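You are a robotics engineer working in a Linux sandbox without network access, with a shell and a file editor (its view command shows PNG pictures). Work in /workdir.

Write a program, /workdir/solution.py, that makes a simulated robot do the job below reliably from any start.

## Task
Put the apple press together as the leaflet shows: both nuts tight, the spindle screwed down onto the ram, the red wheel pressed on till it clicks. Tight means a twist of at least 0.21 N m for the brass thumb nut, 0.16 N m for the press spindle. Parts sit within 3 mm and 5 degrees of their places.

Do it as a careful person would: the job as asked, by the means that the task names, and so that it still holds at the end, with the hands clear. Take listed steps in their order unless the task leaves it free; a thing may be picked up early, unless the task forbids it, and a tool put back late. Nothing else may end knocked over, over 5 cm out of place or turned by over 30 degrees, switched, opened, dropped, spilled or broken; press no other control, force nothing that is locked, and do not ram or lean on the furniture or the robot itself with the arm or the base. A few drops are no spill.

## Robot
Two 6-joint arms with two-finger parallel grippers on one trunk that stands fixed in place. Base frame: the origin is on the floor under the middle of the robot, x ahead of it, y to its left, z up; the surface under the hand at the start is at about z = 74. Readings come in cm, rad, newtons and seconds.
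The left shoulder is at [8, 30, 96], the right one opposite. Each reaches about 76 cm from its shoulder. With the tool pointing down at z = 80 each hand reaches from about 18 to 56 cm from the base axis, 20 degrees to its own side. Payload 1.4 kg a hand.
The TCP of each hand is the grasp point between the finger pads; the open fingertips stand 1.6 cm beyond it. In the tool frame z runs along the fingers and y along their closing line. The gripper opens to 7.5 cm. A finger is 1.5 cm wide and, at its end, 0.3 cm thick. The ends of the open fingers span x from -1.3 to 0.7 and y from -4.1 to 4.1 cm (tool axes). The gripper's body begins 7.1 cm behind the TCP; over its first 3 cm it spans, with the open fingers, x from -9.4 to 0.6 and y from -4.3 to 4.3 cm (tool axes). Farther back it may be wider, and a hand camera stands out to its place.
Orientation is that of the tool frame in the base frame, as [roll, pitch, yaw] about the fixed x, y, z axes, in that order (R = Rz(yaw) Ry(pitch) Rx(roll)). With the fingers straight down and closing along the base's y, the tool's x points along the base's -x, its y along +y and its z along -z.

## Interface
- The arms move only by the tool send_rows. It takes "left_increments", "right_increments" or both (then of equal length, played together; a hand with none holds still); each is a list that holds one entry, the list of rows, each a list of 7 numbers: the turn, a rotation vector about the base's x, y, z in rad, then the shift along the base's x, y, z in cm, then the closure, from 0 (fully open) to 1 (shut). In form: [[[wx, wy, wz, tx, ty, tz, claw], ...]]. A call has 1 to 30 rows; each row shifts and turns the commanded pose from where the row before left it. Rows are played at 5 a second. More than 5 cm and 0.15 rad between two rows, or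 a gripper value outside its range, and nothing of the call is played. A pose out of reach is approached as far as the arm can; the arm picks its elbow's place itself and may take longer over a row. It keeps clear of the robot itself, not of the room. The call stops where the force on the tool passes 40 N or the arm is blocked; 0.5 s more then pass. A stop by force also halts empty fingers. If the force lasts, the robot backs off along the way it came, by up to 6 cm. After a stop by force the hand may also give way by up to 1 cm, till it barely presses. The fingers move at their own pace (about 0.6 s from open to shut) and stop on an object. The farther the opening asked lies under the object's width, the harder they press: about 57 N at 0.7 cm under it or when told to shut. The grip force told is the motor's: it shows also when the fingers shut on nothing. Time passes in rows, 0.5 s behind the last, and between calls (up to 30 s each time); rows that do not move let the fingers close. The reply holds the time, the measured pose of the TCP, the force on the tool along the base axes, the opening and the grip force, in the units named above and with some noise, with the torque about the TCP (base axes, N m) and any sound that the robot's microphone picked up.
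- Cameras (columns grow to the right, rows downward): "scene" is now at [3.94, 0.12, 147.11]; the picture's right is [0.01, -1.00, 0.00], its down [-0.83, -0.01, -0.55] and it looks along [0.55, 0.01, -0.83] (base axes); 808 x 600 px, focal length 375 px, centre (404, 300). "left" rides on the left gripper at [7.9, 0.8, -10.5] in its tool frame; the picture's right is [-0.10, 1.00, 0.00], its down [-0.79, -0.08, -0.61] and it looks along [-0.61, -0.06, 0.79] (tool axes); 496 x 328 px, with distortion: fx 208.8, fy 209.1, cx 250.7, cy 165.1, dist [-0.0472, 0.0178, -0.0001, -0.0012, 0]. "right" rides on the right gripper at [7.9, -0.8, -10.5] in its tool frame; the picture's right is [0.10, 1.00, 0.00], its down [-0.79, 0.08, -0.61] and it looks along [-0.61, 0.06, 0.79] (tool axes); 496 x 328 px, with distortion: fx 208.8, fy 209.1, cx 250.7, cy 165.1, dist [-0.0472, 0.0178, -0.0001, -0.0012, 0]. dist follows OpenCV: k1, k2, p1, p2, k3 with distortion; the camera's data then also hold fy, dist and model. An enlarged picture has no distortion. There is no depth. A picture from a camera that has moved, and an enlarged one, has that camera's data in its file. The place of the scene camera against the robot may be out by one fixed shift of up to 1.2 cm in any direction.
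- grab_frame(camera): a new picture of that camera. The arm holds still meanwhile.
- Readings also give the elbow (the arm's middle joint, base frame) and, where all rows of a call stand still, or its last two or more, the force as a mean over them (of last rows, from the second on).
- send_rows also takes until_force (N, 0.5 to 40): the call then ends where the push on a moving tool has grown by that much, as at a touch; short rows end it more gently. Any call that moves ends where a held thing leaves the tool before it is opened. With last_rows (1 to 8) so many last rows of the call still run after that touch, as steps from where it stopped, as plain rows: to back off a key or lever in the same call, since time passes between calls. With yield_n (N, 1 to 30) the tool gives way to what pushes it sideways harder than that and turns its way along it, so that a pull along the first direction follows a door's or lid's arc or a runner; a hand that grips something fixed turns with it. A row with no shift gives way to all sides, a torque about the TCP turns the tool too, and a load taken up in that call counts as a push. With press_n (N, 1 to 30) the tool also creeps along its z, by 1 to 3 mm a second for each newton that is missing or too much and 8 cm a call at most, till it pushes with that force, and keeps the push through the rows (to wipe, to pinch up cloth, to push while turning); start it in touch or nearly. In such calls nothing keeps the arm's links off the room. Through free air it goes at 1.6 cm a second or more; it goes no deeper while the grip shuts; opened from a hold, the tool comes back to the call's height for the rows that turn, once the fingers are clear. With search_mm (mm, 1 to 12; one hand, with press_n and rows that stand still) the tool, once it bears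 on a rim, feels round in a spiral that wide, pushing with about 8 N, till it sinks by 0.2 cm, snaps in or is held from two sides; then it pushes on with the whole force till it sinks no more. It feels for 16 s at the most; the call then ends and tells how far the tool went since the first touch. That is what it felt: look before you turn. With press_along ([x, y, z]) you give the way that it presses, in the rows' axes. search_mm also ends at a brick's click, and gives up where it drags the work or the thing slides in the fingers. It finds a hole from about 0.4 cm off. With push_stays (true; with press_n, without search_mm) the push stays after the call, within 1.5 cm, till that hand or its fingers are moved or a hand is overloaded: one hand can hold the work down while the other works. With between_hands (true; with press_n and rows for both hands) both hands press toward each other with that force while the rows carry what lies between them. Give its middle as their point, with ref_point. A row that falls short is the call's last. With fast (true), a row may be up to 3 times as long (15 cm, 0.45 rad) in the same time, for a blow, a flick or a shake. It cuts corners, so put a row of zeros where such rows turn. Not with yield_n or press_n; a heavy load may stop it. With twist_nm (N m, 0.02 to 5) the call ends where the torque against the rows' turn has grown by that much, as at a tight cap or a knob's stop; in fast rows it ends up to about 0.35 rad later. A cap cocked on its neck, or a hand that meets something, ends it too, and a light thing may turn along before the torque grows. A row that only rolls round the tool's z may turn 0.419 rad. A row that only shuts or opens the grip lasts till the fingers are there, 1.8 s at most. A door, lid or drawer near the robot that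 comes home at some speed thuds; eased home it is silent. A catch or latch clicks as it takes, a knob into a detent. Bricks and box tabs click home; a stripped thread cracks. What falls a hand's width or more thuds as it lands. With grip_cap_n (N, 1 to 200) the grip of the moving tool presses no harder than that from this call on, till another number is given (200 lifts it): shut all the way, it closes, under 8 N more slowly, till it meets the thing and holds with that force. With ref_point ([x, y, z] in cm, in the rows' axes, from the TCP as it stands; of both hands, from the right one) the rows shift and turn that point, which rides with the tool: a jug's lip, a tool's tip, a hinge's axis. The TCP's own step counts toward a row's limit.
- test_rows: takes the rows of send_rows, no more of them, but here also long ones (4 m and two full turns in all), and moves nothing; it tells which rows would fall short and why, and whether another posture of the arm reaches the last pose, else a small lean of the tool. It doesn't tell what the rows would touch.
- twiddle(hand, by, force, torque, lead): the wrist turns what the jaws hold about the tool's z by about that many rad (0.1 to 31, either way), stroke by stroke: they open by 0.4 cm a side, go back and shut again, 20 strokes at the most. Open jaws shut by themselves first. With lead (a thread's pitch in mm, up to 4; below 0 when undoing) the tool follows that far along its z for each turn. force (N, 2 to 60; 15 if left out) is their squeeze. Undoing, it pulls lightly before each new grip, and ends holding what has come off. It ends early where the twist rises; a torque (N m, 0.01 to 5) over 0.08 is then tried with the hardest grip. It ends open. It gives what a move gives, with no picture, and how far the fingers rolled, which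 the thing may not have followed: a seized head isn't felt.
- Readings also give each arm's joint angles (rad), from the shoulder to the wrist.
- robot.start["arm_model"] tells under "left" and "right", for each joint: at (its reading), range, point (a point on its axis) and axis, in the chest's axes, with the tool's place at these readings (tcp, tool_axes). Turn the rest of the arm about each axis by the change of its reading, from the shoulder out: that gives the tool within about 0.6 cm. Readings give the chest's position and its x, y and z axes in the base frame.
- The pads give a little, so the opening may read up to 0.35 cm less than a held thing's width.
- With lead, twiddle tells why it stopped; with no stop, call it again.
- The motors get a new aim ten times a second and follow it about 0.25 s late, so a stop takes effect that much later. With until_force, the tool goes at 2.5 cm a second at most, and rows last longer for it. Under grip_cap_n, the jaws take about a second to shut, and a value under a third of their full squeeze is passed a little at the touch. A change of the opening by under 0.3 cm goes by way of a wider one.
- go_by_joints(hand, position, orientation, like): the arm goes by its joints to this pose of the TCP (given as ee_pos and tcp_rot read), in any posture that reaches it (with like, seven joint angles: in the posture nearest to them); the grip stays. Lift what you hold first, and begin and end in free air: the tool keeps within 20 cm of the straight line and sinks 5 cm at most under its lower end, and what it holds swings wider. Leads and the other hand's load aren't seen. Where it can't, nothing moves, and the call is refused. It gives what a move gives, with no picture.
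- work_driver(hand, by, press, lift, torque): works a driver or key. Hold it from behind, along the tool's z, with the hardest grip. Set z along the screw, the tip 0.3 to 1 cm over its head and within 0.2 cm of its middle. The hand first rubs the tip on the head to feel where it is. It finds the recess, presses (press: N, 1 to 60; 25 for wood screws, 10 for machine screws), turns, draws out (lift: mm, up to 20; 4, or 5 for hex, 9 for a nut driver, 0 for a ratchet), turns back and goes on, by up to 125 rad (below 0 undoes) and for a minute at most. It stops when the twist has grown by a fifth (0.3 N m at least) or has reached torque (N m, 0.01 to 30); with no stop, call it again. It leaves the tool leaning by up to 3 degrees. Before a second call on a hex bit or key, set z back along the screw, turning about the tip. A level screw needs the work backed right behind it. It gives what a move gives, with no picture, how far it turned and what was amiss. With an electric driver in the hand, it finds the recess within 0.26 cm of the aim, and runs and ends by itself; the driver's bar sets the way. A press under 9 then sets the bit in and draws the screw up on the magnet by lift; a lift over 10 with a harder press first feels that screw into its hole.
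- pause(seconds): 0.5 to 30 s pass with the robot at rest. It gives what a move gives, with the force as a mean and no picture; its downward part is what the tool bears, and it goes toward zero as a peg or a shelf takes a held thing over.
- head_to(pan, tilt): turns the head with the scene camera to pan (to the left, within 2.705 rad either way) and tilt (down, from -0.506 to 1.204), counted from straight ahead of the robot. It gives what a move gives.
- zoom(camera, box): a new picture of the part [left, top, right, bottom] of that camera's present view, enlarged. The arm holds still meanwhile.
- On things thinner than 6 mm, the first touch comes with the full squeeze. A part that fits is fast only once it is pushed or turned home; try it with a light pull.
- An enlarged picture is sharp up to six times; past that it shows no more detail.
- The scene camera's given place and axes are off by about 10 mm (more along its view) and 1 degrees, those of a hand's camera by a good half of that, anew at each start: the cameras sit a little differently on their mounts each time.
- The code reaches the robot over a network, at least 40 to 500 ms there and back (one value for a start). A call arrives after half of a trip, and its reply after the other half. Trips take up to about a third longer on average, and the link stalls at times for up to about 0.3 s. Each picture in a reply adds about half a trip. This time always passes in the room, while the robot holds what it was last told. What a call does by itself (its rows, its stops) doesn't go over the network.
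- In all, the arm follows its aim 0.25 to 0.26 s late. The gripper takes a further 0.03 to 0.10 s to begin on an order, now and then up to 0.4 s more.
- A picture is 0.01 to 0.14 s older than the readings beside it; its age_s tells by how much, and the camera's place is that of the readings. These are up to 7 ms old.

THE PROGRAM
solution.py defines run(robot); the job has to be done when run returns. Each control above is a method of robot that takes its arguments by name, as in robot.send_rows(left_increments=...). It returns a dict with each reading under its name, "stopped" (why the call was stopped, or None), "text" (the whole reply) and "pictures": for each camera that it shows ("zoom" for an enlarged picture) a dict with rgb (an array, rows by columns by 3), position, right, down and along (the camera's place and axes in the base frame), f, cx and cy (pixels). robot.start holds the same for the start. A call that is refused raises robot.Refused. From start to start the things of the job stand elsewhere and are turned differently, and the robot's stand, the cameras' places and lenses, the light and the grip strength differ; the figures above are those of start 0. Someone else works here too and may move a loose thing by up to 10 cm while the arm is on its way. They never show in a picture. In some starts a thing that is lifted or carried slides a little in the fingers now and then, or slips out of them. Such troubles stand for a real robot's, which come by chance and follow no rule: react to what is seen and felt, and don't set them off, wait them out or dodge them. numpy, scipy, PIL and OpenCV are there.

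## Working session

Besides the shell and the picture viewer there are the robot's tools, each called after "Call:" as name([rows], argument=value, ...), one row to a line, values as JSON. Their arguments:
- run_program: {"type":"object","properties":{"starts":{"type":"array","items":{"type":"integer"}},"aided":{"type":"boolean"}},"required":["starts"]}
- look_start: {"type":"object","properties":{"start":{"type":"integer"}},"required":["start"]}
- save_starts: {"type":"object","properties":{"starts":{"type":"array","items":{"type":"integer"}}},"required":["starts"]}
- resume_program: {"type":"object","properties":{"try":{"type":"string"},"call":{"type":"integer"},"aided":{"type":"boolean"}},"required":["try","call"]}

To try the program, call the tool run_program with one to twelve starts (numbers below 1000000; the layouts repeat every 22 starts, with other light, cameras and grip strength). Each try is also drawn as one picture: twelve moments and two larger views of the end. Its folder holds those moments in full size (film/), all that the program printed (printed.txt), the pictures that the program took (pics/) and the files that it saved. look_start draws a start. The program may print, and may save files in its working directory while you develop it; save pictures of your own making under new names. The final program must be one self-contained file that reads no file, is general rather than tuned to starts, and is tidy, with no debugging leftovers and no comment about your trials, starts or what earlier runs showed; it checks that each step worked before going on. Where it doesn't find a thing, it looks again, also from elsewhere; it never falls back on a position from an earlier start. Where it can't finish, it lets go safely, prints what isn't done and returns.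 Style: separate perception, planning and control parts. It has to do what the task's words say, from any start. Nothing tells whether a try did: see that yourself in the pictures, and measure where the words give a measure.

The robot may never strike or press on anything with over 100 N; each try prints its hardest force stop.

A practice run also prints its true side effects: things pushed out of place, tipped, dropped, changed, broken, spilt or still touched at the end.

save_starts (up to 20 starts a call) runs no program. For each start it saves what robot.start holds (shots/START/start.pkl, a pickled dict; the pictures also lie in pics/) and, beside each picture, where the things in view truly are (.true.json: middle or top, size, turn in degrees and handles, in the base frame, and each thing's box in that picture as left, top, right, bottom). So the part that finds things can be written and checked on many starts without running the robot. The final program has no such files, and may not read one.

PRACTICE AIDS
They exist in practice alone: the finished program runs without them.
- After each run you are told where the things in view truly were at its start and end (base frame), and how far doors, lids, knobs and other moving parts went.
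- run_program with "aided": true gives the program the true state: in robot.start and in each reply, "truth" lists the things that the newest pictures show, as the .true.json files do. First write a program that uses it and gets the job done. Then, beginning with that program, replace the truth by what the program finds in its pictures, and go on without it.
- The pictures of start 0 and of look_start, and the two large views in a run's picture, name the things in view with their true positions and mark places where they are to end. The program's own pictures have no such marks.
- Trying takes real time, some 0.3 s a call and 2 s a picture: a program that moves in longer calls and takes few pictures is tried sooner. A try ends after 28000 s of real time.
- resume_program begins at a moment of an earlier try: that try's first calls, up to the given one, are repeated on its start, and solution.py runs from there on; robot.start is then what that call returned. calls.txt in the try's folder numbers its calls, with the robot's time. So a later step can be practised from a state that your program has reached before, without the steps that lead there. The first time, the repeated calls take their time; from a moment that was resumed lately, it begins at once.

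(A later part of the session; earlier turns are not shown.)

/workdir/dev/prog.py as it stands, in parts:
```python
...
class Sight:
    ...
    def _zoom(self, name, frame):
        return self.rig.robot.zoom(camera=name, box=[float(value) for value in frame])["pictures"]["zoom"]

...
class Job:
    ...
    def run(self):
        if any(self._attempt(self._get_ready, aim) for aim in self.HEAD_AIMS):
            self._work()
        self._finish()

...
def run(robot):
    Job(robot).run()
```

Call:
run_program(starts=[20,21,39,40])

```text
start 20: the program ran to its end; ended at 2723 s after 1299 calls; force stops 0; side effects: none; picture: runs/069_start20/film.png
truly, at the start (base frame, cm): oak stave middle [34.3, 23.3, 79.6], turned -90.0 degrees; oak stave middle [34.3, 19.1, 79.6], turned -90.0 degrees; oak stave middle [34.3, 14.9, 79.6], turned -90.0 degrees; oak stave middle [34.3, 10.7, 79.6], turned -90.0 degrees; oak stave middle [39.5, 23.3, 79.6], turned -90.0 degrees; oak stave middle [39.5, 19.1, 79.6], turned -90.0 degrees; oak stave middle [39.5, 14.9, 79.6], turned -90.0 degrees; oak stave middle [39.5, 10.7, 79.6], turned -90.0 degrees; oak stave middle [44.7, 23.3, 79.6], turned -90.0 degrees; oak stave middle [44.7, 19.1, 79.6], turned -90.0 degrees; oak stave middle [44.7, 14.9, 79.6], turned -90.0 degrees; oak stave middle [44.7, 10.7, 79.6], turned -90.0 degrees; black hoop middle [62.8, 14.1, 74.8], turned -97.0 degrees; flanged hoop middle [55.3, -34.1, 74.8], turned -95.0 degrees; pressing ram middle [36.0, -10.7, 78.9], turned 28.0 degrees; cross beam middle [33.6, -35.9, 75.6], turned -95.0 degrees
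truly, at the end (base frame, cm): oak stave middle [47.1, -7.2, 83.0], turned -120.0 degrees; oak stave middle [56.8, -12.8, 83.0], turned -120.0 degrees; oak stave middle [54.8, -5.2, 83.0], turned -30.0 degrees; oak stave middle [57.6, -10.0, 83.0], turned -90.0 degrees; oak stave middle [46.4, -10.0, 83.0], turned -90.0 degrees; oak stave middle [52.0, -4.4, 83.0], turned -180.0 degrees; oak stave middle [52.0, -15.6, 83.0], turned 180.0 degrees; oak stave middle [54.8, -14.8, 83.0], turned -150.0 degrees; oak stave middle [47.1, -12.8, 83.0], turned -60.0 degrees; oak stave middle [49.2, -5.2, 83.0], turned -150.0 degrees; oak stave middle [49.2, -14.9, 83.0], turned 150.0 degrees; oak stave middle [56.9, -7.2, 83.0], turned -60.0 degrees; black hoop middle [52.0, -10.1, 80.8], turned 180.0 degrees; flanged hoop middle [52.1, -10.0, 87.4], turned 0.0 degrees; pressing ram middle [51.8, -10.1, 84.9], turned 28.0 degrees; cross beam middle [52.0, -10.1, 93.1], turned 89.0 degrees
The press is assembled.

start 21: the program ran to its end; ended at 2548 s after 1342 calls; force stops 0; side effects: none; picture: runs/069_start21/film.png
truly, at the start (base frame, cm): oak stave middle [39.3, 38.3, 79.6], turned -90.0 degrees; oak stave middle [39.3, 34.1, 79.6], turned -90.0 degrees; oak stave middle [39.3, 29.9, 79.6], turned -90.0 degrees; oak stave middle [39.3, 25.7, 79.6], turned -90.0 degrees; oak stave middle [44.5, 38.3, 79.6], turned -90.0 degrees; oak stave middle [44.5, 34.1, 79.6], turned -90.0 degrees; oak stave middle [44.5, 29.9, 79.6], turned -90.0 degrees; oak stave middle [44.5, 25.7, 79.6], turned -90.0 degrees; oak stave middle [49.7, 38.3, 79.6], turned -90.0 degrees; oak stave middle [49.7, 34.1, 79.6], turned -90.0 degrees; oak stave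 middle [49.7, 29.9, 79.6], turned -90.0 degrees; oak stave middle [49.7, 25.7, 79.6], turned -90.0 degrees; black hoop middle [71.5, 40.5, 74.8], turned -77.0 degrees; flanged hoop middle [67.8, -20.2, 74.8], turned -92.0 degrees; pressing ram middle [51.5, -15.5, 78.9], turned -78.0 degrees; cross beam middle [38.7, -27.6, 75.6], turned -96.0 degrees
truly, at the end (base frame, cm): oak stave middle [57.0, 10.6, 83.0], turned -180.0 degrees; oak stave middle [57.0, -0.6, 83.0], turned 180.0 degrees; oak stave middle [61.8, 7.8, 83.0], turned -60.0 degrees; oak stave middle [62.6, 5.0, 83.0], turned -90.0 degrees; oak stave middle [54.2, 9.8, 83.0], turned -150.0 degrees; oak stave middle [59.8, 9.8, 83.0], turned 150.0 degrees; oak stave middle [61.8, 2.2, 83.0], turned -120.0 degrees; oak stave middle [59.8, 0.2, 83.0], turned -150.0 degrees; oak stave middle [52.1, 2.2, 83.0], turned 120.0 degrees; oak stave middle [51.4, 5.0, 83.0], turned 90.0 degrees; oak stave middle [52.2, 7.8, 83.0], turned -120.0 degrees; oak stave middle [54.2, 0.1, 83.0], turned -30.0 degrees; black hoop middle [57.1, 4.9, 80.8], turned 0.0 degrees; flanged hoop middle [57.0, 4.9, 87.5], turned 180.0 degrees; pressing ram middle [56.9, 4.8, 84.9], turned -68.0 degrees; cross beam middle [57.0, 5.0, 93.1], turned -90.0 degrees
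The press is assembled.

start 39: the program ran to its end; ended at 2600 s after 1257 calls; force stops 0; side effects: none; picture: runs/069_start39/film.png
truly, at the start (base frame, cm): oak stave middle [34.3, 33.3, 79.6], turned -90.0 degrees; oak stave middle [34.3, 29.1, 79.6], turned -90.0 degrees; oak stave middle [34.3, 24.9, 79.6], turned -90.0 degrees; oak stave middle [34.3, 20.7, 79.6], turned -90.0 degrees; oak stave middle [39.5, 33.3, 79.6], turned -90.0 degrees; oak stave middle [39.5, 29.1, 79.6], turned -90.0 degrees; oak stave middle [39.5, 24.9, 79.6], turned -90.0 degrees; oak stave middle [39.5, 20.7, 79.6], turned -90.0 degrees; oak stave middle [44.7, 33.3, 79.6], turned -90.0 degrees; oak stave middle [44.7, 29.1, 79.6], turned -90.0 degrees; oak stave middle [44.7, 24.9, 79.6], turned -90.0 degrees; oak stave middle [44.7, 20.7, 79.6], turned -90.0 degrees; black hoop middle [61.2, 29.0, 74.8], turned 165.0 degrees; flanged hoop middle [59.5, -23.6, 74.8], turned -89.0 degrees; pressing ram middle [42.3, 2.9, 78.9], turned -76.0 degrees; cross beam middle [48.1, -50.8, 75.6], turned -103.0 degrees
truly, at the end (base frame, cm): oak stave middle [49.2, 4.9, 83.0], turned -150.0 degrees; oak stave middle [47.1, 2.8, 83.0], turned -120.0 degrees; oak stave middle [52.0, -5.6, 83.0], turned -180.0 degrees; oak stave middle [57.6, 0.0, 83.0], turned -90.0 degrees; oak stave middle [56.9, -2.8, 83.0], turned -120.0 degrees; oak stave middle [54.8, -4.9, 83.0], turned -150.0 degrees; oak stave middle [54.8, 4.9, 83.0], turned -30.0 degrees; oak stave middle [56.9, 2.8, 83.0], turned -60.0 degrees; oak stave middle [52.0, 5.6, 83.0], turned -180.0 degrees; oak stave middle [46.4, 0.0, 83.0], turned 90.0 degrees; oak stave middle [49.2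, -4.9, 83.0], turned -30.0 degrees; oak stave middle [47.1, -2.8, 83.0], turned -60.0 degrees; black hoop middle [51.9, 0.0, 80.8], turned 180.0 degrees; flanged hoop middle [52.0, -0.1, 87.4], turned 0.0 degrees; pressing ram middle [51.9, 0.1, 84.9], turned -67.0 degrees; cross beam middle [52.1, 0.1, 93.1], turned 90.0 degrees
Setback at 845 s: the flanged hoop does not sit right
The press is assembled.

start 40: the program ran to its end; ended at 3793 s after 1699 calls; force stops 0; side effects: none; picture: runs/069_start40/film.png
truly, at the start (base frame, cm): oak stave middle [44.3, 33.3, 79.6], turned -90.0 degrees; oak stave middle [44.3, 29.1, 79.6], turned -90.0 degrees; oak stave middle [44.3, 24.9, 79.6], turned -90.0 degrees; oak stave middle [44.3, 20.7, 79.6], turned -90.0 degrees; oak stave middle [49.5, 33.3, 79.6], turned -90.0 degrees; oak stave middle [49.5, 29.1, 79.6], turned -90.0 degrees; oak stave middle [49.5, 24.9, 79.6], turned -90.0 degrees; oak stave middle [49.5, 20.7, 79.6], turned -90.0 degrees; oak stave middle [54.7, 33.3, 79.6], turned -90.0 degrees; oak stave middle [54.7, 29.1, 79.6], turned -90.0 degrees; oak stave middle [54.7, 24.9, 79.6], turned -90.0 degrees; oak stave middle [54.7, 20.7, 79.6], turned -90.0 degrees; black hoop middle [69.6, 31.0, 74.8], turned 122.0 degrees; flanged hoop middle [68.2, -27.8, 74.8], turned -90.0 degrees; pressing ram middle [45.3, -11.6, 78.9], turned 83.0 degrees; cross beam middle [42.4, -33.4, 75.6], turned -95.0 degrees
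truly, at the end (base frame, cm): oak stave middle [66.9, -2.8, 83.0], turned -120.0 degrees; oak stave middle [64.8, -4.8, 83.0], turned -150.0 degrees; oak stave middle [66.8, 2.8, 83.0], turned -60.0 degrees; oak stave middle [67.6, 0.0, 83.0], turned -90.0 degrees; oak stave middle [59.2, -4.8, 83.0], turned 150.0 degrees; oak stave middle [62.0, 5.5, 83.0], turned 0.0 degrees; oak stave middle [57.1, 2.8, 83.0], turned -120.0 degrees; oak stave middle [64.8, 4.8, 83.0], turned -30.0 degrees; oak stave middle [56.4, 0.0, 83.0], turned -91.0 degrees; oak stave middle [59.2, 4.7, 83.0], turned -150.0 degrees; oak stave middle [62.0, -5.6, 83.0], turned -180.0 degrees; oak stave middle [57.1, -2.9, 83.0], turned -59.0 degrees; black hoop middle [62.1, -0.1, 80.8], turned 180.0 degrees; flanged hoop middle [61.9, 0.0, 87.5], turned -180.0 degrees; pressing ram middle [61.9, 0.0, 84.9], turned 93.0 degrees; cross beam middle [62.1, -0.1, 93.1], turned -90.0 degrees
Setback at 1456 s: the flanged hoop does not sit right
The press is assembled.
```

View /workdir/runs/069_start20/film.png

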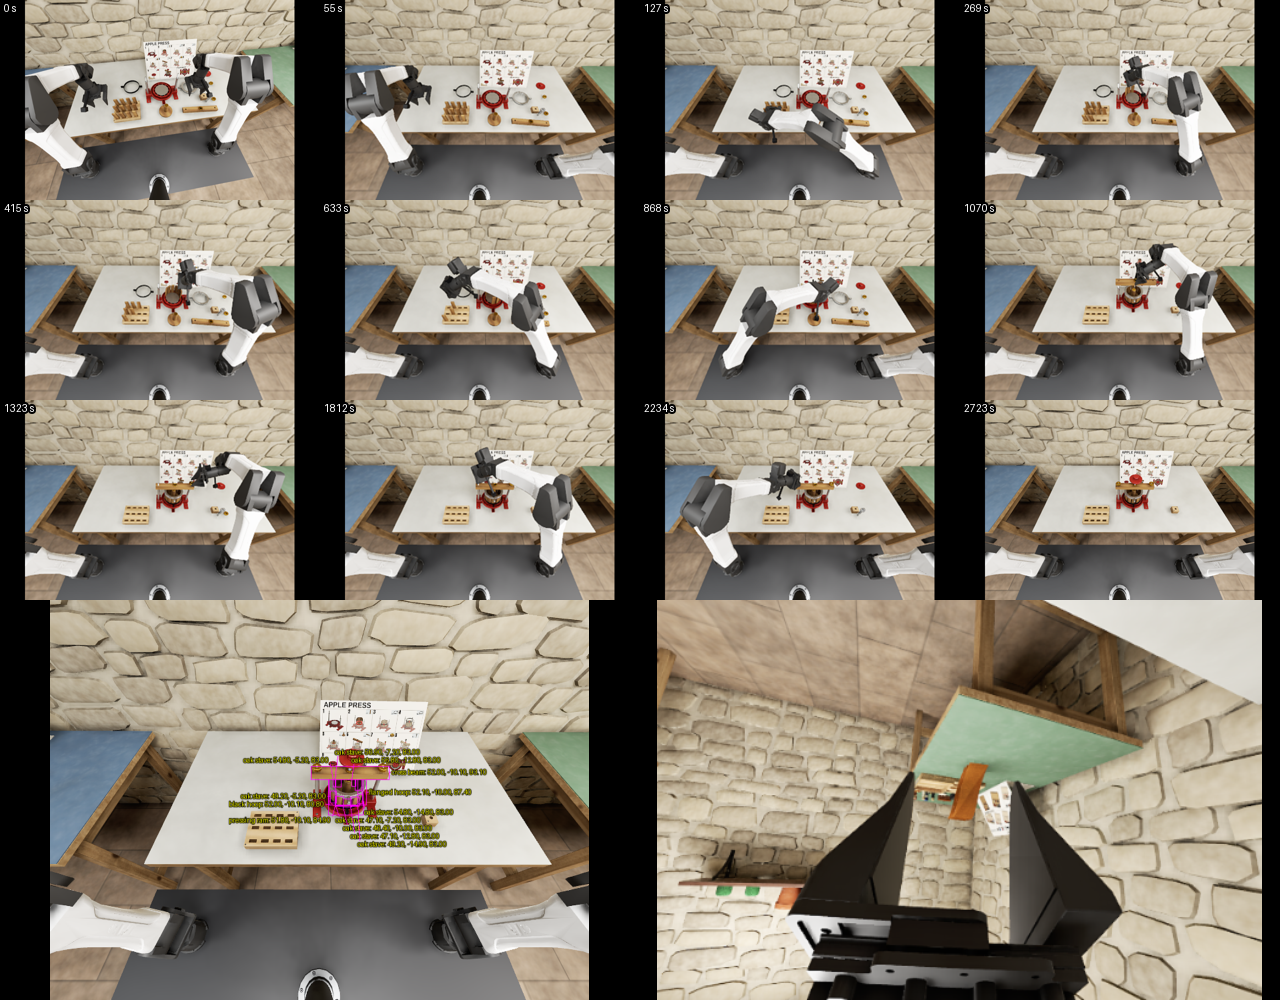

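```bash
cd /workdir; ls runs/069_start20 runs/069_start20/film; tail -5 runs/069_start20/calls.txt | cut -c1-300; cat src/88_fastening.py
```

```text
runs/069_start20:
calls.txt
film
film.png
pics
printed.txt
solution.py

runs/069_start20/film:
00_0s.png
01_55s.png
02_127s.png
03_269s.png
04_415s.png
05_633s.png
06_868s.png
07_1070s.png
08_1323s.png
09_1812s.png
10_2234s.png
11_2723s.png
1295 2721.5 s zoom
1296 2721.9 s zoom
1297 2722.3 s zoom
1298 2722.7 s zoom
1299 2723.1 s zoom


# =============================================================================
# Control: screwing parts down
# =============================================================================

class Fastener:
    """Turns nuts and the spindle. The tool leans, so each stroke swings the whole hand round the thread's axis."""

    FRICTION_TWIST, FIRST_TWIST, SEATED, LIFT, REGRIP = 0.15, 0.25, 0.3, 0.8, 0.25

    def __init__(self, handler):
        self.handler, self.mover, self.rig = handler, handler.mover, handler.rig

    @staticmethod
    def _arc(arm, tool, axis, angle, drop, step):
        """Aims that swing a tool pose round an upright axis; neither the tool nor a joint turns by more than a step in a row."""
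        shares = np.linspace(0, 1, 120)
        qs = arm.angles_for(np.array([shifted(turned(tool, Z * angle * k, axis), -Z * drop * k) for k in shares]))
        travel = np.cumsum(np.append(0, np.maximum(np.abs(np.diff(qs, axis=0)).max(1), abs(angle) * shares[1])))
        chosen = np.searchsorted(travel, np.linspace(0, travel[-1], int(travel[-1] / step) + 2)[1:] - 1e-9)
        return arm.aims_along(qs[np.maximum(chosen, 0)])

    def _height(self, arm, seat):
        """How far a part on its thread stands above its seat."""
        part = seat.part
        for _ in range(2):
            self.handler.check(arm, arm.relax())
            part.cov = spread((0.4, 0.4, 20 if PERIODS[part.kind] else 0), (0.06, 0.06, 0.2))
            if self.handler.look(arm, part):
                return part.position[2] - seat.where[2, 3]
        raise Setback(f"the {part.kind} is not seen on its thread")

    def screw(self, seat, sweep):
        """Screw a part that rests on its thread down till it is tight."""
        arm, part, thread, width = sweep.arm, seat.part, seat.thread, sweep.grasp.width + sweep.ROOM
        drop, stiff, raised = thread.pitch * sweep.angle / (2 * np.pi), False, 0.0

        def start():
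            return pose(part.position + raised * Z, sweep.where[:3, :3]) @ sweep.grasp.tool

        self.mover.go(arm, shifted(start(), 2.5 * Z), width)
        arm.anchor()
        for stroke in range(int(1.5 * thread.travel / drop) + 8):
            if stroke % 3 == 0 or stiff:
                height = self._height(arm, seat)
                print('  stroke',stroke,'height %.2f'%height,'yaw %.0f'%(yaw_of(part.pose)/DEG))
            raised += self._grip(arm, seat, start(), width)
            first = arm.pose
            try:
                if height < self.SEATED and (stiff or height < -0.05):
                    seat.tight = self._tighten(arm, part, thread, sweep.angle, drop)
                    stiff = False
                else:
                    stiff = self._spin(arm, part, sweep.angle, drop, height < drop + self.SEATED)
            finally:
                arm.set_width(width, grip_cap_n=200)
            angle = -step_between(first, arm.pose)[2]
            height -= drop * angle / sweep.angle
            part.local = shifted(part.pose @ upright(0, 0, 0, -angle), (seat.where[2, 3] + max(height, 0) - part.position[2]) * Z)
            if seat.tight:
                return self.handler.check(arm, arm.rise(3))
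            back = self._arc(arm, shifted(turned(start(), -Z * angle, part.position), self.LIFT * Z), part.position, angle, 0, 8 * DEG)
            self.handler.check(arm, arm.play(back + back[-1:] * 2))
        raise Setback(f"the {part.kind} does not get tight")

    def _grip(self, arm, seat, tool, width):
        """Shut the fingers on a part: higher where they catch on what lies under it, lower where they miss it.

        Gives by how much the hand had to be raised.
        """
        raised = 0.0
        for _ in range(4):
            self.handler.reach(arm, shifted(tool, raised * Z), 0.35, 0.7)
            arm.shut(3.1, grip_cap_n=seat.thread.grip)
            print('     grip',arm.width,raised,apply(arm.pose,PINCH)-seat.part.position)
            if 2.4 < arm.width < 3.4:
                return raised
            raised += self.REGRIP if arm.width > 3 else -self.REGRIP
            arm.set_width(width, grip_cap_n=200)
        raise Setback(f"the fingers did not close on the {seat.kind} on its thread")

    def _spin(self, arm, part, angle, drop, near_the_end):
        """One stroke; gives whether it met a resistance."""
        first=arm.pose
        aims = self._arc(arm, arm.pose, part.position, -angle, drop + 0.05, (5 if near_the_end else 7.5) * DEG)
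        stopped = arm.play(aims, twist_nm=self.FIRST_TWIST) if near_the_end else arm.play(aims)
        print('     spin %.0f Tz %.2f'%(-step_between(first,arm.pose)[2]/DEG,arm.torque[2]),arm.force,'w',arm.width,(apply(arm.pose,PINCH)-part.position).round(2),stopped)
        if stopped:
            arm.anchor()
        return bool(stopped)

    def _tighten(self, arm, part, thread, angle, drop):
        """One stroke in short steps; gives whether the twist has reached its mark."""
        first=arm.pose
        for aim in self._arc(arm, arm.pose, part.position, -angle, drop / 2, 4 * DEG):
            self.handler.check(arm, arm.play([aim]))
            twist = arm.torque[2] + np.cross(arm.pose[:3, 3] - part.position, arm.force)[2] / 100
            print('     %.0f Tz %.2f %.2f'%(-step_between(first,arm.pose)[2]/DEG,arm.torque[2],twist),arm.force,'w',arm.width,(apply(arm.pose,PINCH)-part.position).round(2))
            if twist > thread.twist + self.FRICTION_TWIST:
                break
        arm.relax()
        return twist > thread.twist + self.FRICTION_TWIST
```

```bash
cd /workdir; for s in 20 21 39 40; do d=runs/069_start$s; stat -c '%y %n' $d/solution.py $d/film.png $d/calls.txt; ls $d/pics | tail -14 | tr '\n' ' '; echo; done; cat dev/pm.py; grep -c . runs/069_start20/calls.txt; grep -i -n "click" runs/069_start*/calls.txt | head
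```

```text
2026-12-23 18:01:41.279860116 +0000 runs/069_start20/solution.py
1970-01-01 00:00:00.000000000 +0000 runs/069_start20/film.png
1970-01-01 00:00:00.000000000 +0000 runs/069_start20/calls.txt
981_zoom.json 981_zoom.png 982_zoom.json 982_zoom.png 983_zoom.json 983_zoom.png 984_zoom.json 984_zoom.png 985_zoom.json 985_zoom.png 989_zoom.json 989_zoom.png 990_zoom.json 990_zoom.png 
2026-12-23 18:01:40.260863327 +0000 runs/069_start21/solution.py
1970-01-01 00:00:00.000000000 +0000 runs/069_start21/film.png
1970-01-01 00:00:00.000000000 +0000 runs/069_start21/calls.txt
986_zoom.json 986_zoom.png 990_zoom.json 990_zoom.png 991_zoom.json 991_zoom.png 992_zoom.json 992_zoom.png 994_zoom.json 994_zoom.png 995_zoom.json 995_zoom.png 996_zoom.json 996_zoom.png 
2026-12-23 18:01:39.258463400 +0000 runs/069_start39/solution.py
1970-01-01 00:00:00.000000000 +0000 runs/069_start39/film.png
1970-01-01 00:00:00.000000000 +0000 runs/069_start39/calls.txt
937_zoom.json 937_zoom.png 942_zoom.json 942_zoom.png 943_zoom.json 943_zoom.png 962_zoom.json 962_zoom.png 963_zoom.json 963_zoom.png 982_zoom.json 982_zoom.png 983_zoom.json 983_zoom.png 
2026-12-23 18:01:42.061489025 +0000 runs/069_start40/solution.py
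1970-01-01 00:00:00.000000000 +0000 runs/069_start40/film.png
1970-01-01 00:00:00.000000000 +0000 runs/069_start40/calls.txt
983_zoom.json 983_zoom.png 984_zoom.json 984_zoom.png 990_zoom.json 990_zoom.png 991_zoom.json 991_zoom.png 993_zoom.json 993_zoom.png 994_zoom.json 994_zoom.png 999_zoom.json 999_zoom.png 
import sys,glob,os,re,cv2,numpy as np
# pm.py run t0 t1 out cols scale : montage of the zooms between two robot times
d,t0,t1,out,cols,sc=sys.argv[1],float(sys.argv[2]),float(sys.argv[3]),sys.argv[4],int(sys.argv[5]),float(sys.argv[6])
only=sys.argv[7] if len(sys.argv)>7 else ''
import json
fs=sorted(glob.glob(f'/workdir/runs/{d}/pics/*_zoom.png'),key=lambda f:int(os.path.basename(f).split('_')[0]))
cs=[l.split() for l in open(f'/workdir/runs/{d}/calls.txt') if 'zoom' in l]
ims=[]
for f,c in zip(fs,cs):
    if t0<=float(c[1])<=t1:
        head=json.load(open(f[:-4]+'.json'))['position'][2]>140
        if only=='hand' and head or only=='head' and not head: continue
        im=cv2.resize(cv2.imread(f),(int(496*sc),int(328*sc)),interpolation=cv2.INTER_AREA)
        cv2.putText(im,f'{c[0]} {c[1]} #{os.path.basename(f)[:-9]}',(2,12),0,0.42,(0,255,255),1); ims.append(im)
print(len(ims))
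ims+= [ims[0]*0]*(-len(ims)%cols)
cv2.imwrite(out,np.vstack([np.hstack(ims[i:i+cols]) for i in range(0,len(ims),cols)]))
1299
```

```bash
cd /workdir; cat > dev/endv.py <<'EOF'
import sys,glob,os,json,cv2,numpy as np
# endv.py out run... : the press in the last panorama of each run
ims=[]
for d in sys.argv[2:]:
    fs=sorted(glob.glob(f'/workdir/runs/{d}/pics/*_zoom.png'),key=lambda f:int(os.path.basename(f).split('_')[0]))[-6:]
    t=[cv2.imread(f) for f in fs]; p=np.vstack([np.hstack(t[:3]),np.hstack(t[3:])])
    b,g,r=[p[...,k].astype(int) for k in range(3)]
    m=((r>110)&(r>2.2*g)&(r>2.2*b)); m[:, :700]=0; m[:,1750:]=0
    ys,xs=np.nonzero(m); cx,cy=int(np.median(xs)),int(np.median(ys))
    c=p[max(cy-170,0):max(cy-170,0)+320,cx-190:cx+190]; c=cv2.resize(c,None,fx=1.6,fy=1.6,interpolation=cv2.INTER_CUBIC)
    cv2.putText(c,d,(4,16),0,0.55,(0,255,255),1); ims.append(c)
ims+=[ims[0]*0]*(-len(ims)%2)
cv2.imwrite(sys.argv[1],np.vstack([np.hstack(ims[i:i+2]) for i in range(0,len(ims),2)]))
EOF
python3 dev/endv.py v/end069.png 069_start20 069_start21 069_start39 069_start40
```

```text
(no output)
```

View /workdir/v/end069.png

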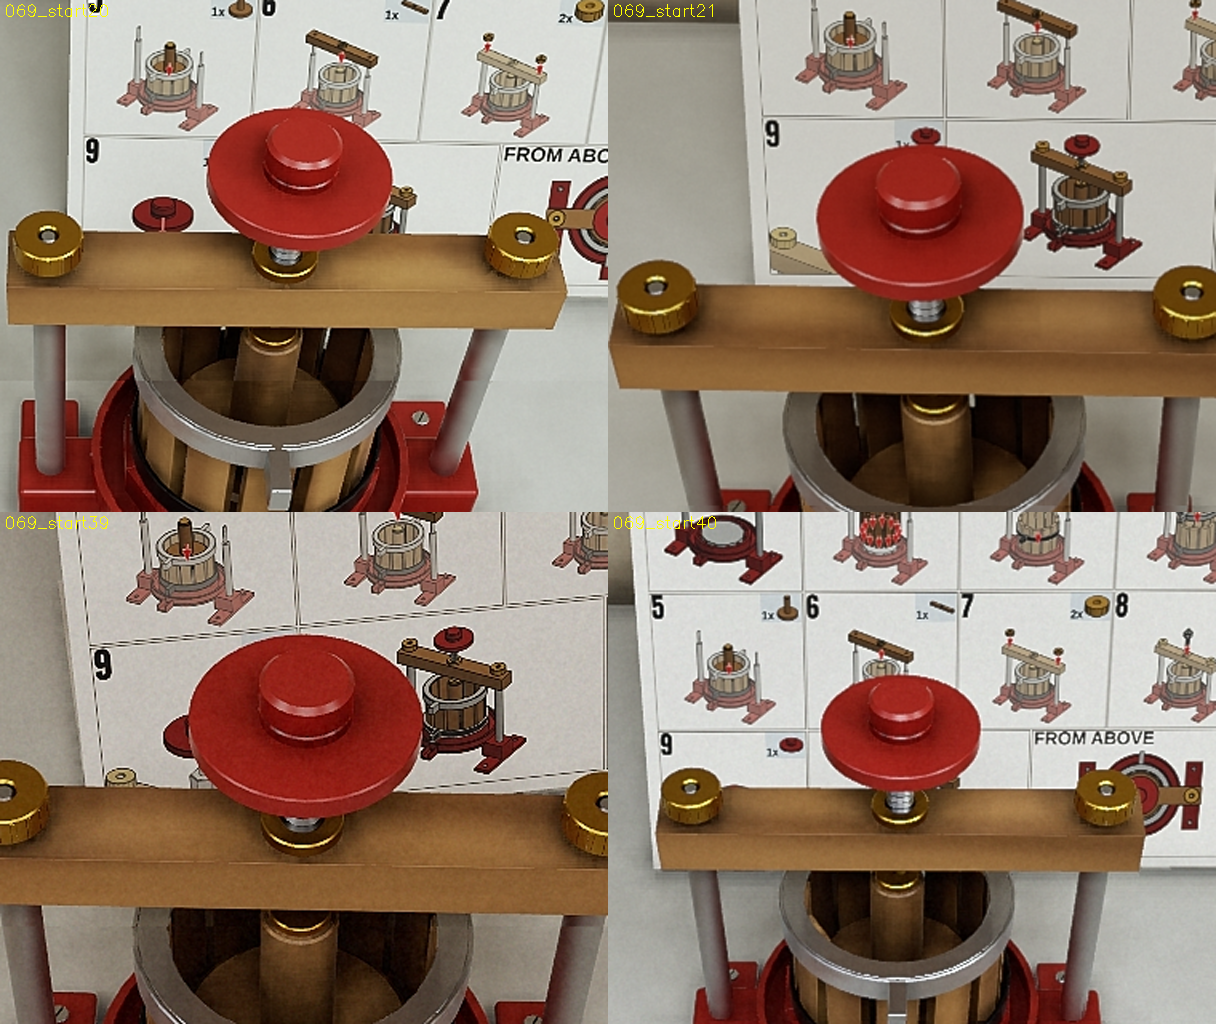

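Call:
run_program(starts=[41,26,46,30,56,60])

```text
start 41: the program ran to its end; ended at 2277 s after 1239 calls; force stops 0; side effects: none; picture: runs/070_start41/film.png
truly, at the start (base frame, cm): oak stave middle [29.3, 23.3, 79.6], turned -90.0 degrees; oak stave middle [29.3, 19.1, 79.6], turned -90.0 degrees; oak stave middle [29.3, 14.9, 79.6], turned -90.0 degrees; oak stave middle [29.3, 10.7, 79.6], turned -90.0 degrees; oak stave middle [34.5, 23.3, 79.6], turned -90.0 degrees; oak stave middle [34.5, 19.1, 79.6], turned -90.0 degrees; oak stave middle [34.5, 14.9, 79.6], turned -90.0 degrees; oak stave middle [34.5, 10.7, 79.6], turned -90.0 degrees; oak stave middle [39.7, 23.3, 79.6], turned -90.0 degrees; oak stave middle [39.7, 19.1, 79.6], turned -90.0 degrees; oak stave middle [39.7, 14.9, 79.6], turned -90.0 degrees; oak stave middle [39.7, 10.7, 79.6], turned -90.0 degrees; black hoop middle [64.4, 16.8, 74.8], turned 52.0 degrees; flanged hoop middle [33.6, -7.7, 74.8], turned 114.0 degrees; pressing ram middle [33.5, -27.8, 78.9], turned -54.0 degrees; cross beam middle [26.8, -50.3, 75.6], turned 81.0 degrees
truly, at the end (base frame, cm): oak stave middle [47.0, -4.4, 83.0], turned 180.0 degrees; oak stave middle [51.8, -12.8, 83.0], turned -120.0 degrees; oak stave middle [49.8, -5.2, 83.0], turned 150.0 degrees; oak stave middle [52.6, -10.0, 83.0], turned -90.0 degrees; oak stave middle [41.5, -10.0, 83.0], turned -90.0 degrees; oak stave middle [42.2, -7.2, 83.0], turned -120.0 degrees; oak stave middle [47.0, -15.6, 83.0], turned -180.0 degrees; oak stave middle [49.8, -14.8, 83.0], turned -149.0 degrees; oak stave middle [42.2, -12.8, 83.0], turned -61.0 degrees; oak stave middle [44.2, -5.1, 83.0], turned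 -150.0 degrees; oak stave middle [44.2, -14.9, 83.0], turned 149.0 degrees; oak stave middle [51.9, -7.2, 83.0], turned -60.0 degrees; black hoop middle [47.2, -10.0, 80.8], turned 0.0 degrees; flanged hoop middle [46.9, -9.9, 87.4], turned -179.0 degrees; pressing ram middle [46.9, -10.1, 84.9], turned -55.0 degrees; cross beam middle [47.1, -10.1, 93.1], turned -90.0 degrees
The press is assembled.

start 26: the program ran to its end; ended at 1250 s after 769 calls; force stops 4, the hardest at 40 N; side effects: none; picture: runs/070_start26/film.png
truly, at the start (base frame, cm): oak stave middle [34.3, 33.3, 79.6], turned -90.0 degrees; oak stave middle [34.3, 29.1, 79.6], turned -90.0 degrees; oak stave middle [34.3, 24.9, 79.6], turned -90.0 degrees; oak stave middle [34.3, 20.7, 79.6], turned -90.0 degrees; oak stave middle [39.5, 33.3, 79.6], turned -90.0 degrees; oak stave middle [39.5, 29.1, 79.6], turned -90.0 degrees; oak stave middle [39.5, 24.9, 79.6], turned -90.0 degrees; oak stave middle [39.5, 20.7, 79.6], turned -90.0 degrees; oak stave middle [44.7, 33.3, 79.6], turned -90.0 degrees; oak stave middle [44.7, 29.1, 79.6], turned -90.0 degrees; oak stave middle [44.7, 24.9, 79.6], turned -90.0 degrees; oak stave middle [44.7, 20.7, 79.6], turned -90.0 degrees; black hoop middle [62.1, 36.3, 74.8], turned 109.0 degrees; flanged hoop middle [37.8, -2.3, 74.8], turned 80.0 degrees; pressing ram middle [49.5, -49.3, 78.9], turned 176.0 degrees; cross beam middle [34.9, -34.3, 75.6], turned -94.0 degrees
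truly, at the end (base frame, cm): oak stave middle [46.4, 0.0, 83.0], turned 90.0 degrees; oak stave middle [47.1, 2.8, 83.0], turned -120.0 degrees; oak stave middle [49.2, 4.8, 83.0], turned -150.0 degrees; oak stave middle [56.8, -2.8, 83.0], turned -120.0 degrees; oak stave middle [57.5, 0.1, 83.0], turned -90.0 degrees; oak stave middle [54.8, -4.8, 83.0], turned -150.0 degrees; oak stave middle [56.9, 2.8, 83.0], turned -61.0 degrees; oak stave middle [54.8, 4.8, 83.0], turned -30.0 degrees; oak stave middle [52.0, 5.6, 83.0], turned 0.0 degrees; oak stave middle [49.2, -4.9, 83.0], turned -30.0 degrees; oak stave middle [47.2, -2.8, 83.0], turned -60.0 degrees; oak stave middle [52.0, -5.6, 83.0], turned 0.0 degrees; black hoop middle [51.8, 0.1, 80.8], turned 179.0 degrees; flanged hoop middle [52.0, -15.2, 77.4], turned 132.0 degrees; pressing ram middle [49.5, -49.3, 78.9], turned 176.0 degrees; cross beam middle [34.9, -34.3, 75.6], turned -94.0 degrees
Setback at 848 s: the left arm was stopped: stopped in row 6 (left hand): the force on the tool passed its limit at 40 N (the readings are from after the stop); the commanded pose is now the measured one
Setback at 873 s: the left arm was stopped: stopped in row 6 (left hand): the force on the tool passed its limit at 40 N (the readings are from after the stop); the commanded pose is now the measured one
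Setback at 900 s: the left arm was stopped: stopped in row 6 (left hand): the force on the tool passed its limit at 40 N (the readings are from after the stop); the commanded pose is now the measured one
Setback at 924 s: the left arm was stopped: stopped in row 6 (left hand): the force on the tool passed its limit at 40 N (the readings are from after the stop); the commanded pose is now the measured one
Setback at 1026 s: the flanged hoop is not seen in the hand
Setback at 1034 s: the right arm was stopped: stopped in row 19 (right hand): the held thing left the tool; the commanded pose is now the measured one
Setback at 1036 s: the flanged hoop slipped out of the fingers
Setback at 1054 s: the flanged hoop is not where it was
Setback at 1077 s: the flanged hoop is not where it was
Setback at 1107 s: the flanged hoop is not where it was
Setback at 1132 s: the flanged hoop is not where it was
Setback at 1160 s: the flanged hoop is not where it was
Setback at 1189 s: the flanged hoop is not where it was
Setback at 1213 s: the flanged hoop is not where it was
Setback at 1239 s: the flanged hoop is not where it was
Not done: flanged hoop (not fitted), ram (not fitted), beam (not fitted), nut (not fitted), nut (not fitted), spindle (not fitted), wheel (not fitted)

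start 46: the program ran to its end; ended at 2558 s after 1302 calls; force stops 0; side effects: none; picture: runs/070_start46/film.png
truly, at the start (base frame, cm): oak stave middle [39.3, 18.3, 79.6], turned -90.0 degrees; oak stave middle [39.3, 14.1, 79.6], turned -90.0 degrees; oak stave middle [39.3, 9.9, 79.6], turned -90.0 degrees; oak stave middle [39.3, 5.7, 79.6], turned -90.0 degrees; oak stave middle [44.5, 18.3, 79.6], turned -90.0 degrees; oak stave middle [44.5, 14.1, 79.6], turned -90.0 degrees; oak stave middle [44.5, 9.9, 79.6], turned -90.0 degrees; oak stave middle [44.5, 5.7, 79.6], turned -90.0 degrees; oak stave middle [49.7, 18.3, 79.6], turned -90.0 degrees; oak stave middle [49.7, 14.1, 79.6], turned -90.0 degrees; oak stave middle [49.7, 9.9, 79.6], turned -90.0 degrees; oak stave middle [49.7, 5.7, 79.6], turned -90.0 degrees; black hoop middle [64.1, 26.5, 74.8], turned 79.0 degrees; flanged hoop middle [62.9, -40.4, 74.8], turned -93.0 degrees; pressing ram middle [47.4, -34.7, 78.9], turned -91.0 degrees; cross beam middle [47.9, -54.0, 75.6], turned -2.0 degrees
truly, at the end (base frame, cm): oak stave middle [57.0, -20.6, 83.0], turned 179.0 degrees; oak stave middle [59.8, -19.8, 83.0], turned -150.0 degrees; oak stave middle [61.8, -17.8, 83.0], turned -120.0 degrees; oak stave middle [62.5, -15.0, 83.0], turned -90.0 degrees; oak stave middle [51.4, -15.0, 83.0], turned -90.0 degrees; oak stave middle [52.2, -12.2, 83.0], turned -120.0 degrees; oak stave middle [54.2, -19.9, 83.0], turned 150.0 degrees; oak stave middle [59.8, -10.2, 83.0], turned -30.0 degrees; oak stave middle [52.2, -17.8, 83.0], turned -60.0 degrees; oak stave middle [54.2, -10.2, 83.0], turned -150.0 degrees; oak stave middle [57.0, -9.5, 83.0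], turned -180.0 degrees; oak stave middle [61.9, -12.2, 83.0], turned -60.0 degrees; black hoop middle [57.1, -15.1, 80.8], turned 180.0 degrees; flanged hoop middle [56.9, -15.1, 87.5], turned 180.0 degrees; pressing ram middle [56.9, -15.1, 84.9], turned -49.0 degrees; cross beam middle [57.1, -15.0, 93.1], turned 90.0 degrees
The press is assembled.

start 30: the program ran to its end; ended at 2400 s after 1349 calls; force stops 0; side effects: none; picture: runs/070_start30/film.png
truly, at the start (base frame, cm): oak stave middle [44.3, 28.3, 79.6], turned -90.0 degrees; oak stave middle [44.3, 24.1, 79.6], turned -90.0 degrees; oak stave middle [44.3, 19.9, 79.6], turned -90.0 degrees; oak stave middle [44.3, 15.7, 79.6], turned -90.0 degrees; oak stave middle [49.5, 28.3, 79.6], turned -90.0 degrees; oak stave middle [49.5, 24.1, 79.6], turned -90.0 degrees; oak stave middle [49.5, 19.9, 79.6], turned -90.0 degrees; oak stave middle [49.5, 15.7, 79.6], turned -90.0 degrees; oak stave middle [54.7, 28.3, 79.6], turned -90.0 degrees; oak stave middle [54.7, 24.1, 79.6], turned -90.0 degrees; oak stave middle [54.7, 19.9, 79.6], turned -90.0 degrees; oak stave middle [54.7, 15.7, 79.6], turned -90.0 degrees; black hoop middle [71.5, 26.6, 74.8], turned 161.0 degrees; flanged hoop middle [71.1, -28.7, 74.8], turned 107.0 degrees; pressing ram middle [55.3, -28.0, 78.9], turned -89.0 degrees; cross beam middle [44.8, -28.9, 75.6], turned -89.0 degrees
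truly, at the end (base frame, cm): oak stave middle [66.8, -7.8, 83.0], turned -120.0 degrees; oak stave middle [64.8, -9.8, 83.0], turned -150.0 degrees; oak stave middle [66.8, -2.2, 83.0], turned -60.0 degrees; oak stave middle [64.8, -0.1, 83.0], turned -30.0 degrees; oak stave middle [59.2, -9.8, 83.0], turned -30.0 degrees; oak stave middle [56.4, -5.0, 83.0], turned -90.0 degrees; oak stave middle [67.6, -5.0, 83.0], turned -90.0 degrees; oak stave middle [57.1, -2.2, 83.0], turned -120.0 degrees; oak stave middle [62.0, -10.6, 83.0], turned 180.0 degrees; oak stave middle [57.1, -7.8, 83.0], turned -60.0 degrees; oak stave middle [59.2, -0.2, 83.0], turned -150.0 degrees; black hoop middle [62.1, -5.0, 80.8], turned 180.0 degrees; flanged hoop middle [62.1, -4.9, 87.5], turned 180.0 degrees; pressing ram middle [61.9, -5.0, 84.9], turned -60.0 degrees; cross beam middle [62.0, -5.0, 93.1], turned -90.0 degrees; brass thumb nut middle [62.0, 5.8, 94.9], turned 35.0 degrees
The press is assembled.

start 56: the program ran to its end; ended at 2675 s after 1266 calls; force stops 0; side effects: none; picture: runs/070_start56/film.png
truly, at the start (base frame, cm): oak stave middle [34.3, 33.3, 79.6], turned -90.0 degrees; oak stave middle [34.3, 29.1, 79.6], turned -90.0 degrees; oak stave middle [34.3, 24.9, 79.6], turned -90.0 degrees; oak stave middle [34.3, 20.7, 79.6], turned -90.0 degrees; oak stave middle [39.5, 33.3, 79.6], turned -90.0 degrees; oak stave middle [39.5, 29.1, 79.6], turned -90.0 degrees; oak stave middle [39.5, 24.9, 79.6], turned -90.0 degrees; oak stave middle [39.5, 20.7, 79.6], turned -90.0 degrees; oak stave middle [44.7, 33.3, 79.6], turned -90.0 degrees; oak stave middle [44.7, 29.1, 79.6], turned -90.0 degrees; oak stave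 middle [44.7, 24.9, 79.6], turned -90.0 degrees; oak stave middle [44.7, 20.7, 79.6], turned -90.0 degrees; black hoop middle [36.8, 4.9, 74.8], turned -42.0 degrees; flanged hoop middle [60.1, -26.0, 74.8], turned -173.0 degrees; pressing ram middle [43.5, -21.0, 78.9], turned -90.0 degrees; cross beam middle [33.1, -30.5, 75.6], turned -80.0 degrees
truly, at the end (base frame, cm): oak stave middle [47.2, 2.8, 83.0], turned -120.0 degrees; oak stave middle [49.2, 4.8, 83.0], turned -150.0 degrees; oak stave middle [56.8, -2.8, 83.0], turned -120.0 degrees; oak stave middle [57.5, 0.0, 83.0], turned -90.0 degrees; oak stave middle [54.8, 4.9, 83.0], turned 150.0 degrees; oak stave middle [52.0, 5.5, 83.0], turned -180.0 degrees; oak stave middle [52.0, -5.6, 83.0], turned -179.0 degrees; oak stave middle [56.9, 2.8, 83.0], turned -60.0 degrees; oak stave middle [46.4, 0.0, 83.0], turned 89.0 degrees; oak stave middle [54.8, -4.8, 83.0], turned -150.0 degrees; oak stave middle [49.2, -4.9, 83.0], turned -30.0 degrees; oak stave middle [47.1, -2.8, 83.0], turned -59.0 degrees; black hoop middle [52.1, -0.1, 80.8], turned 0.0 degrees; flanged hoop middle [52.0, -0.1, 87.5], turned -180.0 degrees; pressing ram middle [51.9, -0.1, 84.9], turned -69.0 degrees; cross beam middle [52.0, -0.1, 93.1], turned -90.0 degrees
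The press is assembled.

start 60: the program ran to its end; ended at 2650 s after 1322 calls; force stops 0; side effects: none; picture: runs/070_start60/film.png
truly, at the start (base frame, cm): oak stave middle [44.3, 28.3, 79.6], turned -90.0 degrees; oak stave middle [44.3, 24.1, 79.6], turned -90.0 degrees; oak stave middle [44.3, 19.9, 79.6], turned -90.0 degrees; oak stave middle [44.3, 15.7, 79.6], turned -90.0 degrees; oak stave middle [49.5, 28.3, 79.6], turned -90.0 degrees; oak stave middle [49.5, 24.1, 79.6], turned -90.0 degrees; oak stave middle [49.5, 19.9, 79.6], turned -90.0 degrees; oak stave middle [49.5, 15.7, 79.6], turned -90.0 degrees; oak stave middle [54.7, 28.3, 79.6], turned -90.0 degrees; oak stave middle [54.7, 24.1, 79.6], turned -90.0 degrees; oak stave middle [54.7, 19.9, 79.6], turned -90.0 degrees; oak stave middle [54.7, 15.7, 79.6], turned -90.0 degrees; black hoop middle [69.1, 18.0, 74.8], turned 127.0 degrees; flanged hoop middle [69.4, -25.3, 74.8], turned -17.0 degrees; pressing ram middle [46.9, -2.5, 78.9], turned -174.0 degrees; cross beam middle [42.6, -31.0, 75.6], turned -87.0 degrees
truly, at the end (base frame, cm): oak stave middle [56.4, -5.0, 83.0], turned -90.0 degrees; oak stave middle [66.9, -7.8, 83.0], turned -120.0 degrees; oak stave middle [64.8, -9.9, 83.0], turned -149.0 degrees; oak stave middle [67.5, -5.0, 83.0], turned -90.0 degrees; oak stave middle [62.0, -10.6, 83.0], turned -179.0 degrees; oak stave middle [59.2, -9.9, 83.0], turned -30.0 degrees; oak stave middle [64.8, -0.2, 83.0], turned -30.0 degrees; oak stave middle [66.9, -2.2, 83.0], turned -60.0 degrees; oak stave middle [57.2, -2.2, 83.0], turned -120.0 degrees; oak stave middle [62.0, 0.6, 83.0], turned 0.0 degrees; oak stave middle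 [57.2, -7.8, 83.0], turned -60.0 degrees; oak stave middle [59.2, -0.2, 83.0], turned -149.0 degrees; black hoop middle [62.1, -5.1, 80.8], turned -180.0 degrees; flanged hoop middle [61.9, -5.1, 87.5], turned 0.0 degrees; pressing ram middle [62.1, -4.9, 84.9], turned 176.0 degrees; cross beam middle [62.0, -4.9, 93.1], turned -91.0 degrees
Setback at 424 s: the stave is not seen in the hand
The press is assembled.
```

```bash
cd /workdir; python3 dev/endv.py v/end070.png 070_start41 070_start26 070_start46 070_start30 070_start56 070_start60; python3 dev/pm.py 070_start26 800 1110 v/p26.png 5 0.6; awk '$2>800 && $2<880' runs/070_start26/calls.txt | cut -c1-160
```

```text
108
462 801.5 s send_rows
463 803.2 s send_rows
464 804.0 s go_by_joints
465 804.2 s zoom
466 804.4 s zoom
467 805.8 s send_rows
468 806.0 s zoom
469 806.2 s zoom
470 809.4 s send_rows
471 811.4 s send_rows
472 812.4 s send_rows
473 814.3 s send_rows
474 817.8 s send_rows
475 818.0 s zoom
476 818.2 s zoom
477 820.9 s send_rows
478 821.0 s zoom
479 821.2 s zoom
480 822.8 s send_rows
481 823.7 s send_rows
482 824.7 s send_rows
483 826.4 s send_rows
484 826.5 s zoom
485 826.7 s zoom
486 830.3 s send_rows
487 830.5 s zoom
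488 830.7 s zoom
489 831.0 s zoom
490 831.1 s zoom
491 831.4 s zoom
492 831.6 s zoom
493 837.3 s send_rows
494 838.1 s go_by_joints
495 838.2 s zoom
496 838.4 s zoom
497 839.9 s send_rows
498 840.0 s zoom
499 840.2 s zoom
500 843.3 s send_rows
501 846.1 s send_rows
502 848.3 s send_rows
503 849.1 s go_by_joints
504 850.9 s send_rows
505 851.7 s go_by_joints
506 855.3 s send_rows
507 855.5 s zoom
508 855.7 s zoom
509 855.9 s zoom
510 856.1 s zoom
511 856.3 s zoom
512 856.5 s zoom
513 861.6 s send_rows
514 862.5 s go_by_joints
515 862.6 s zoom
516 862.8 s zoom
517 864.2 s send_rows
518 864.3 s zoom
519 864.5 s zoom
520 867.6 s send_rows
521 870.5 s send_rows
522 872.6 s send_rows
523 873.4 s go_by_joints
524 875.1 s send_rows
525 876.0 s go_by_joints
526 879.4 s send_rows
527 879.6 s zoom
528 879.8 s zoom
```

View /workdir/v/end070.png

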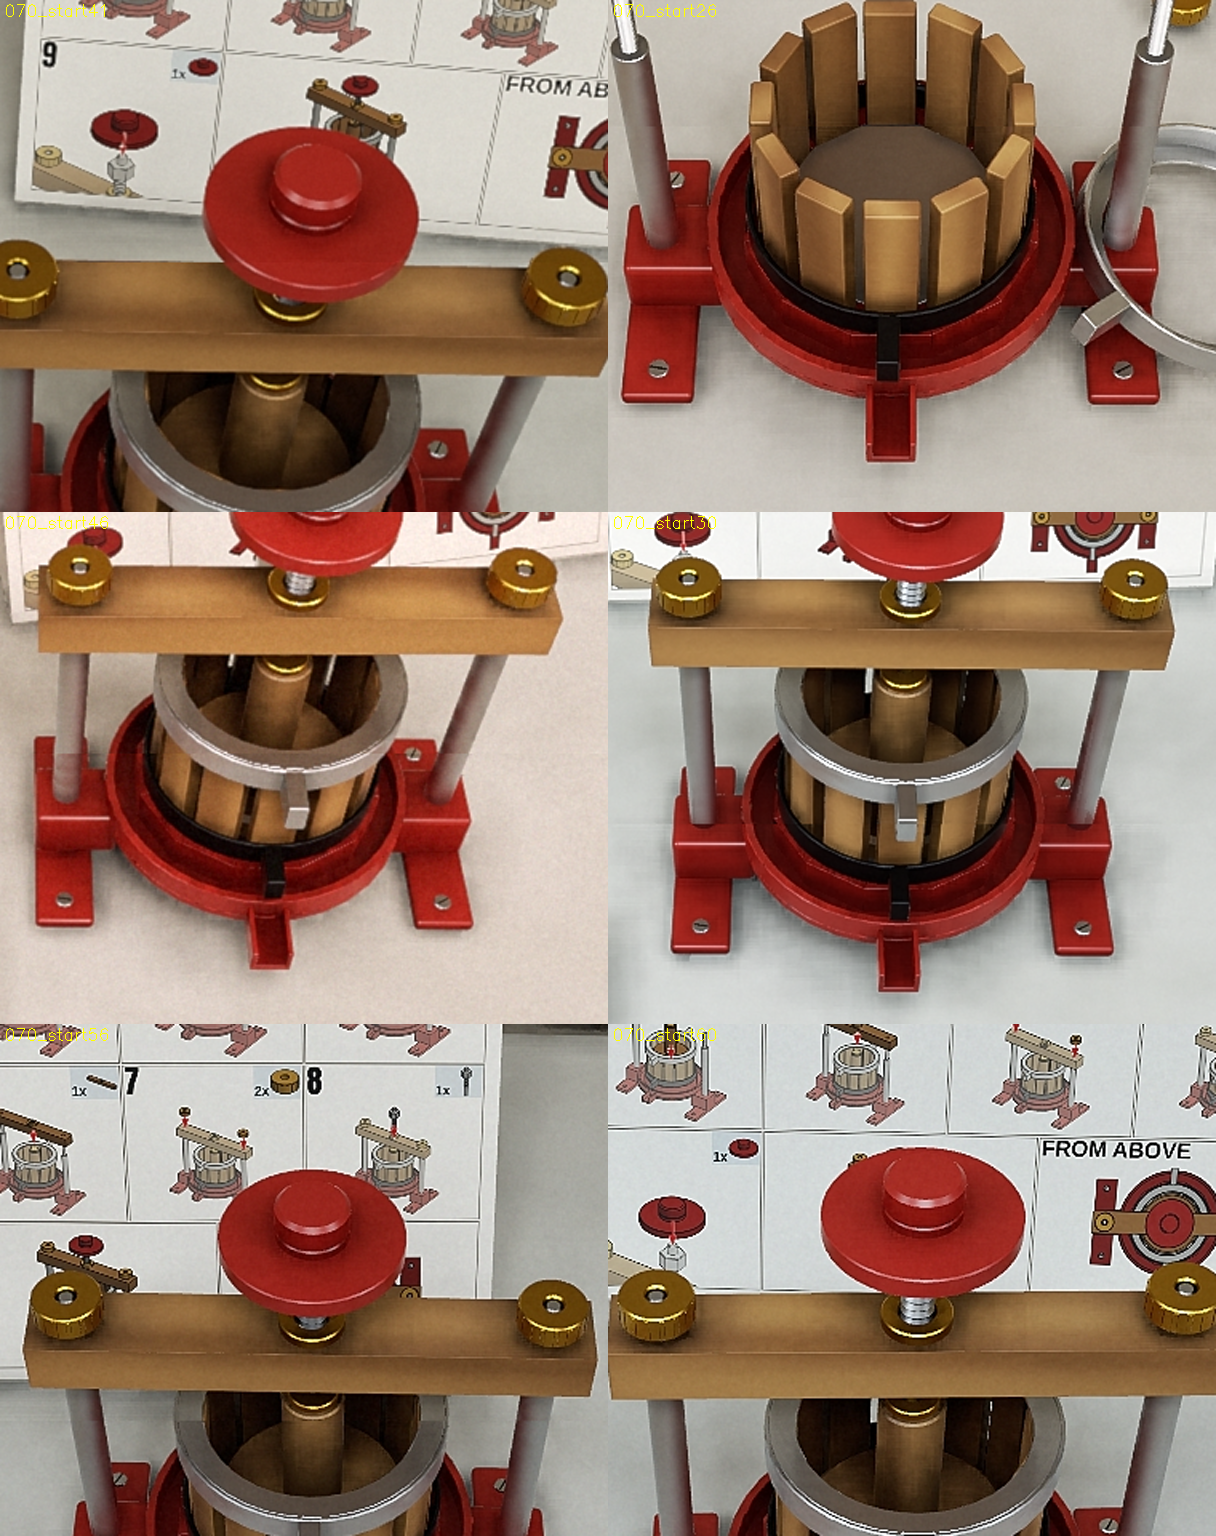

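View /workdir/v/p26.png

```text
read_image /workdir/v/p26.png failed: ret.returncode=1, ret.stderr=b'convert: the picture is 1485x4312 pixels; each side may be at most 4096\n'
```

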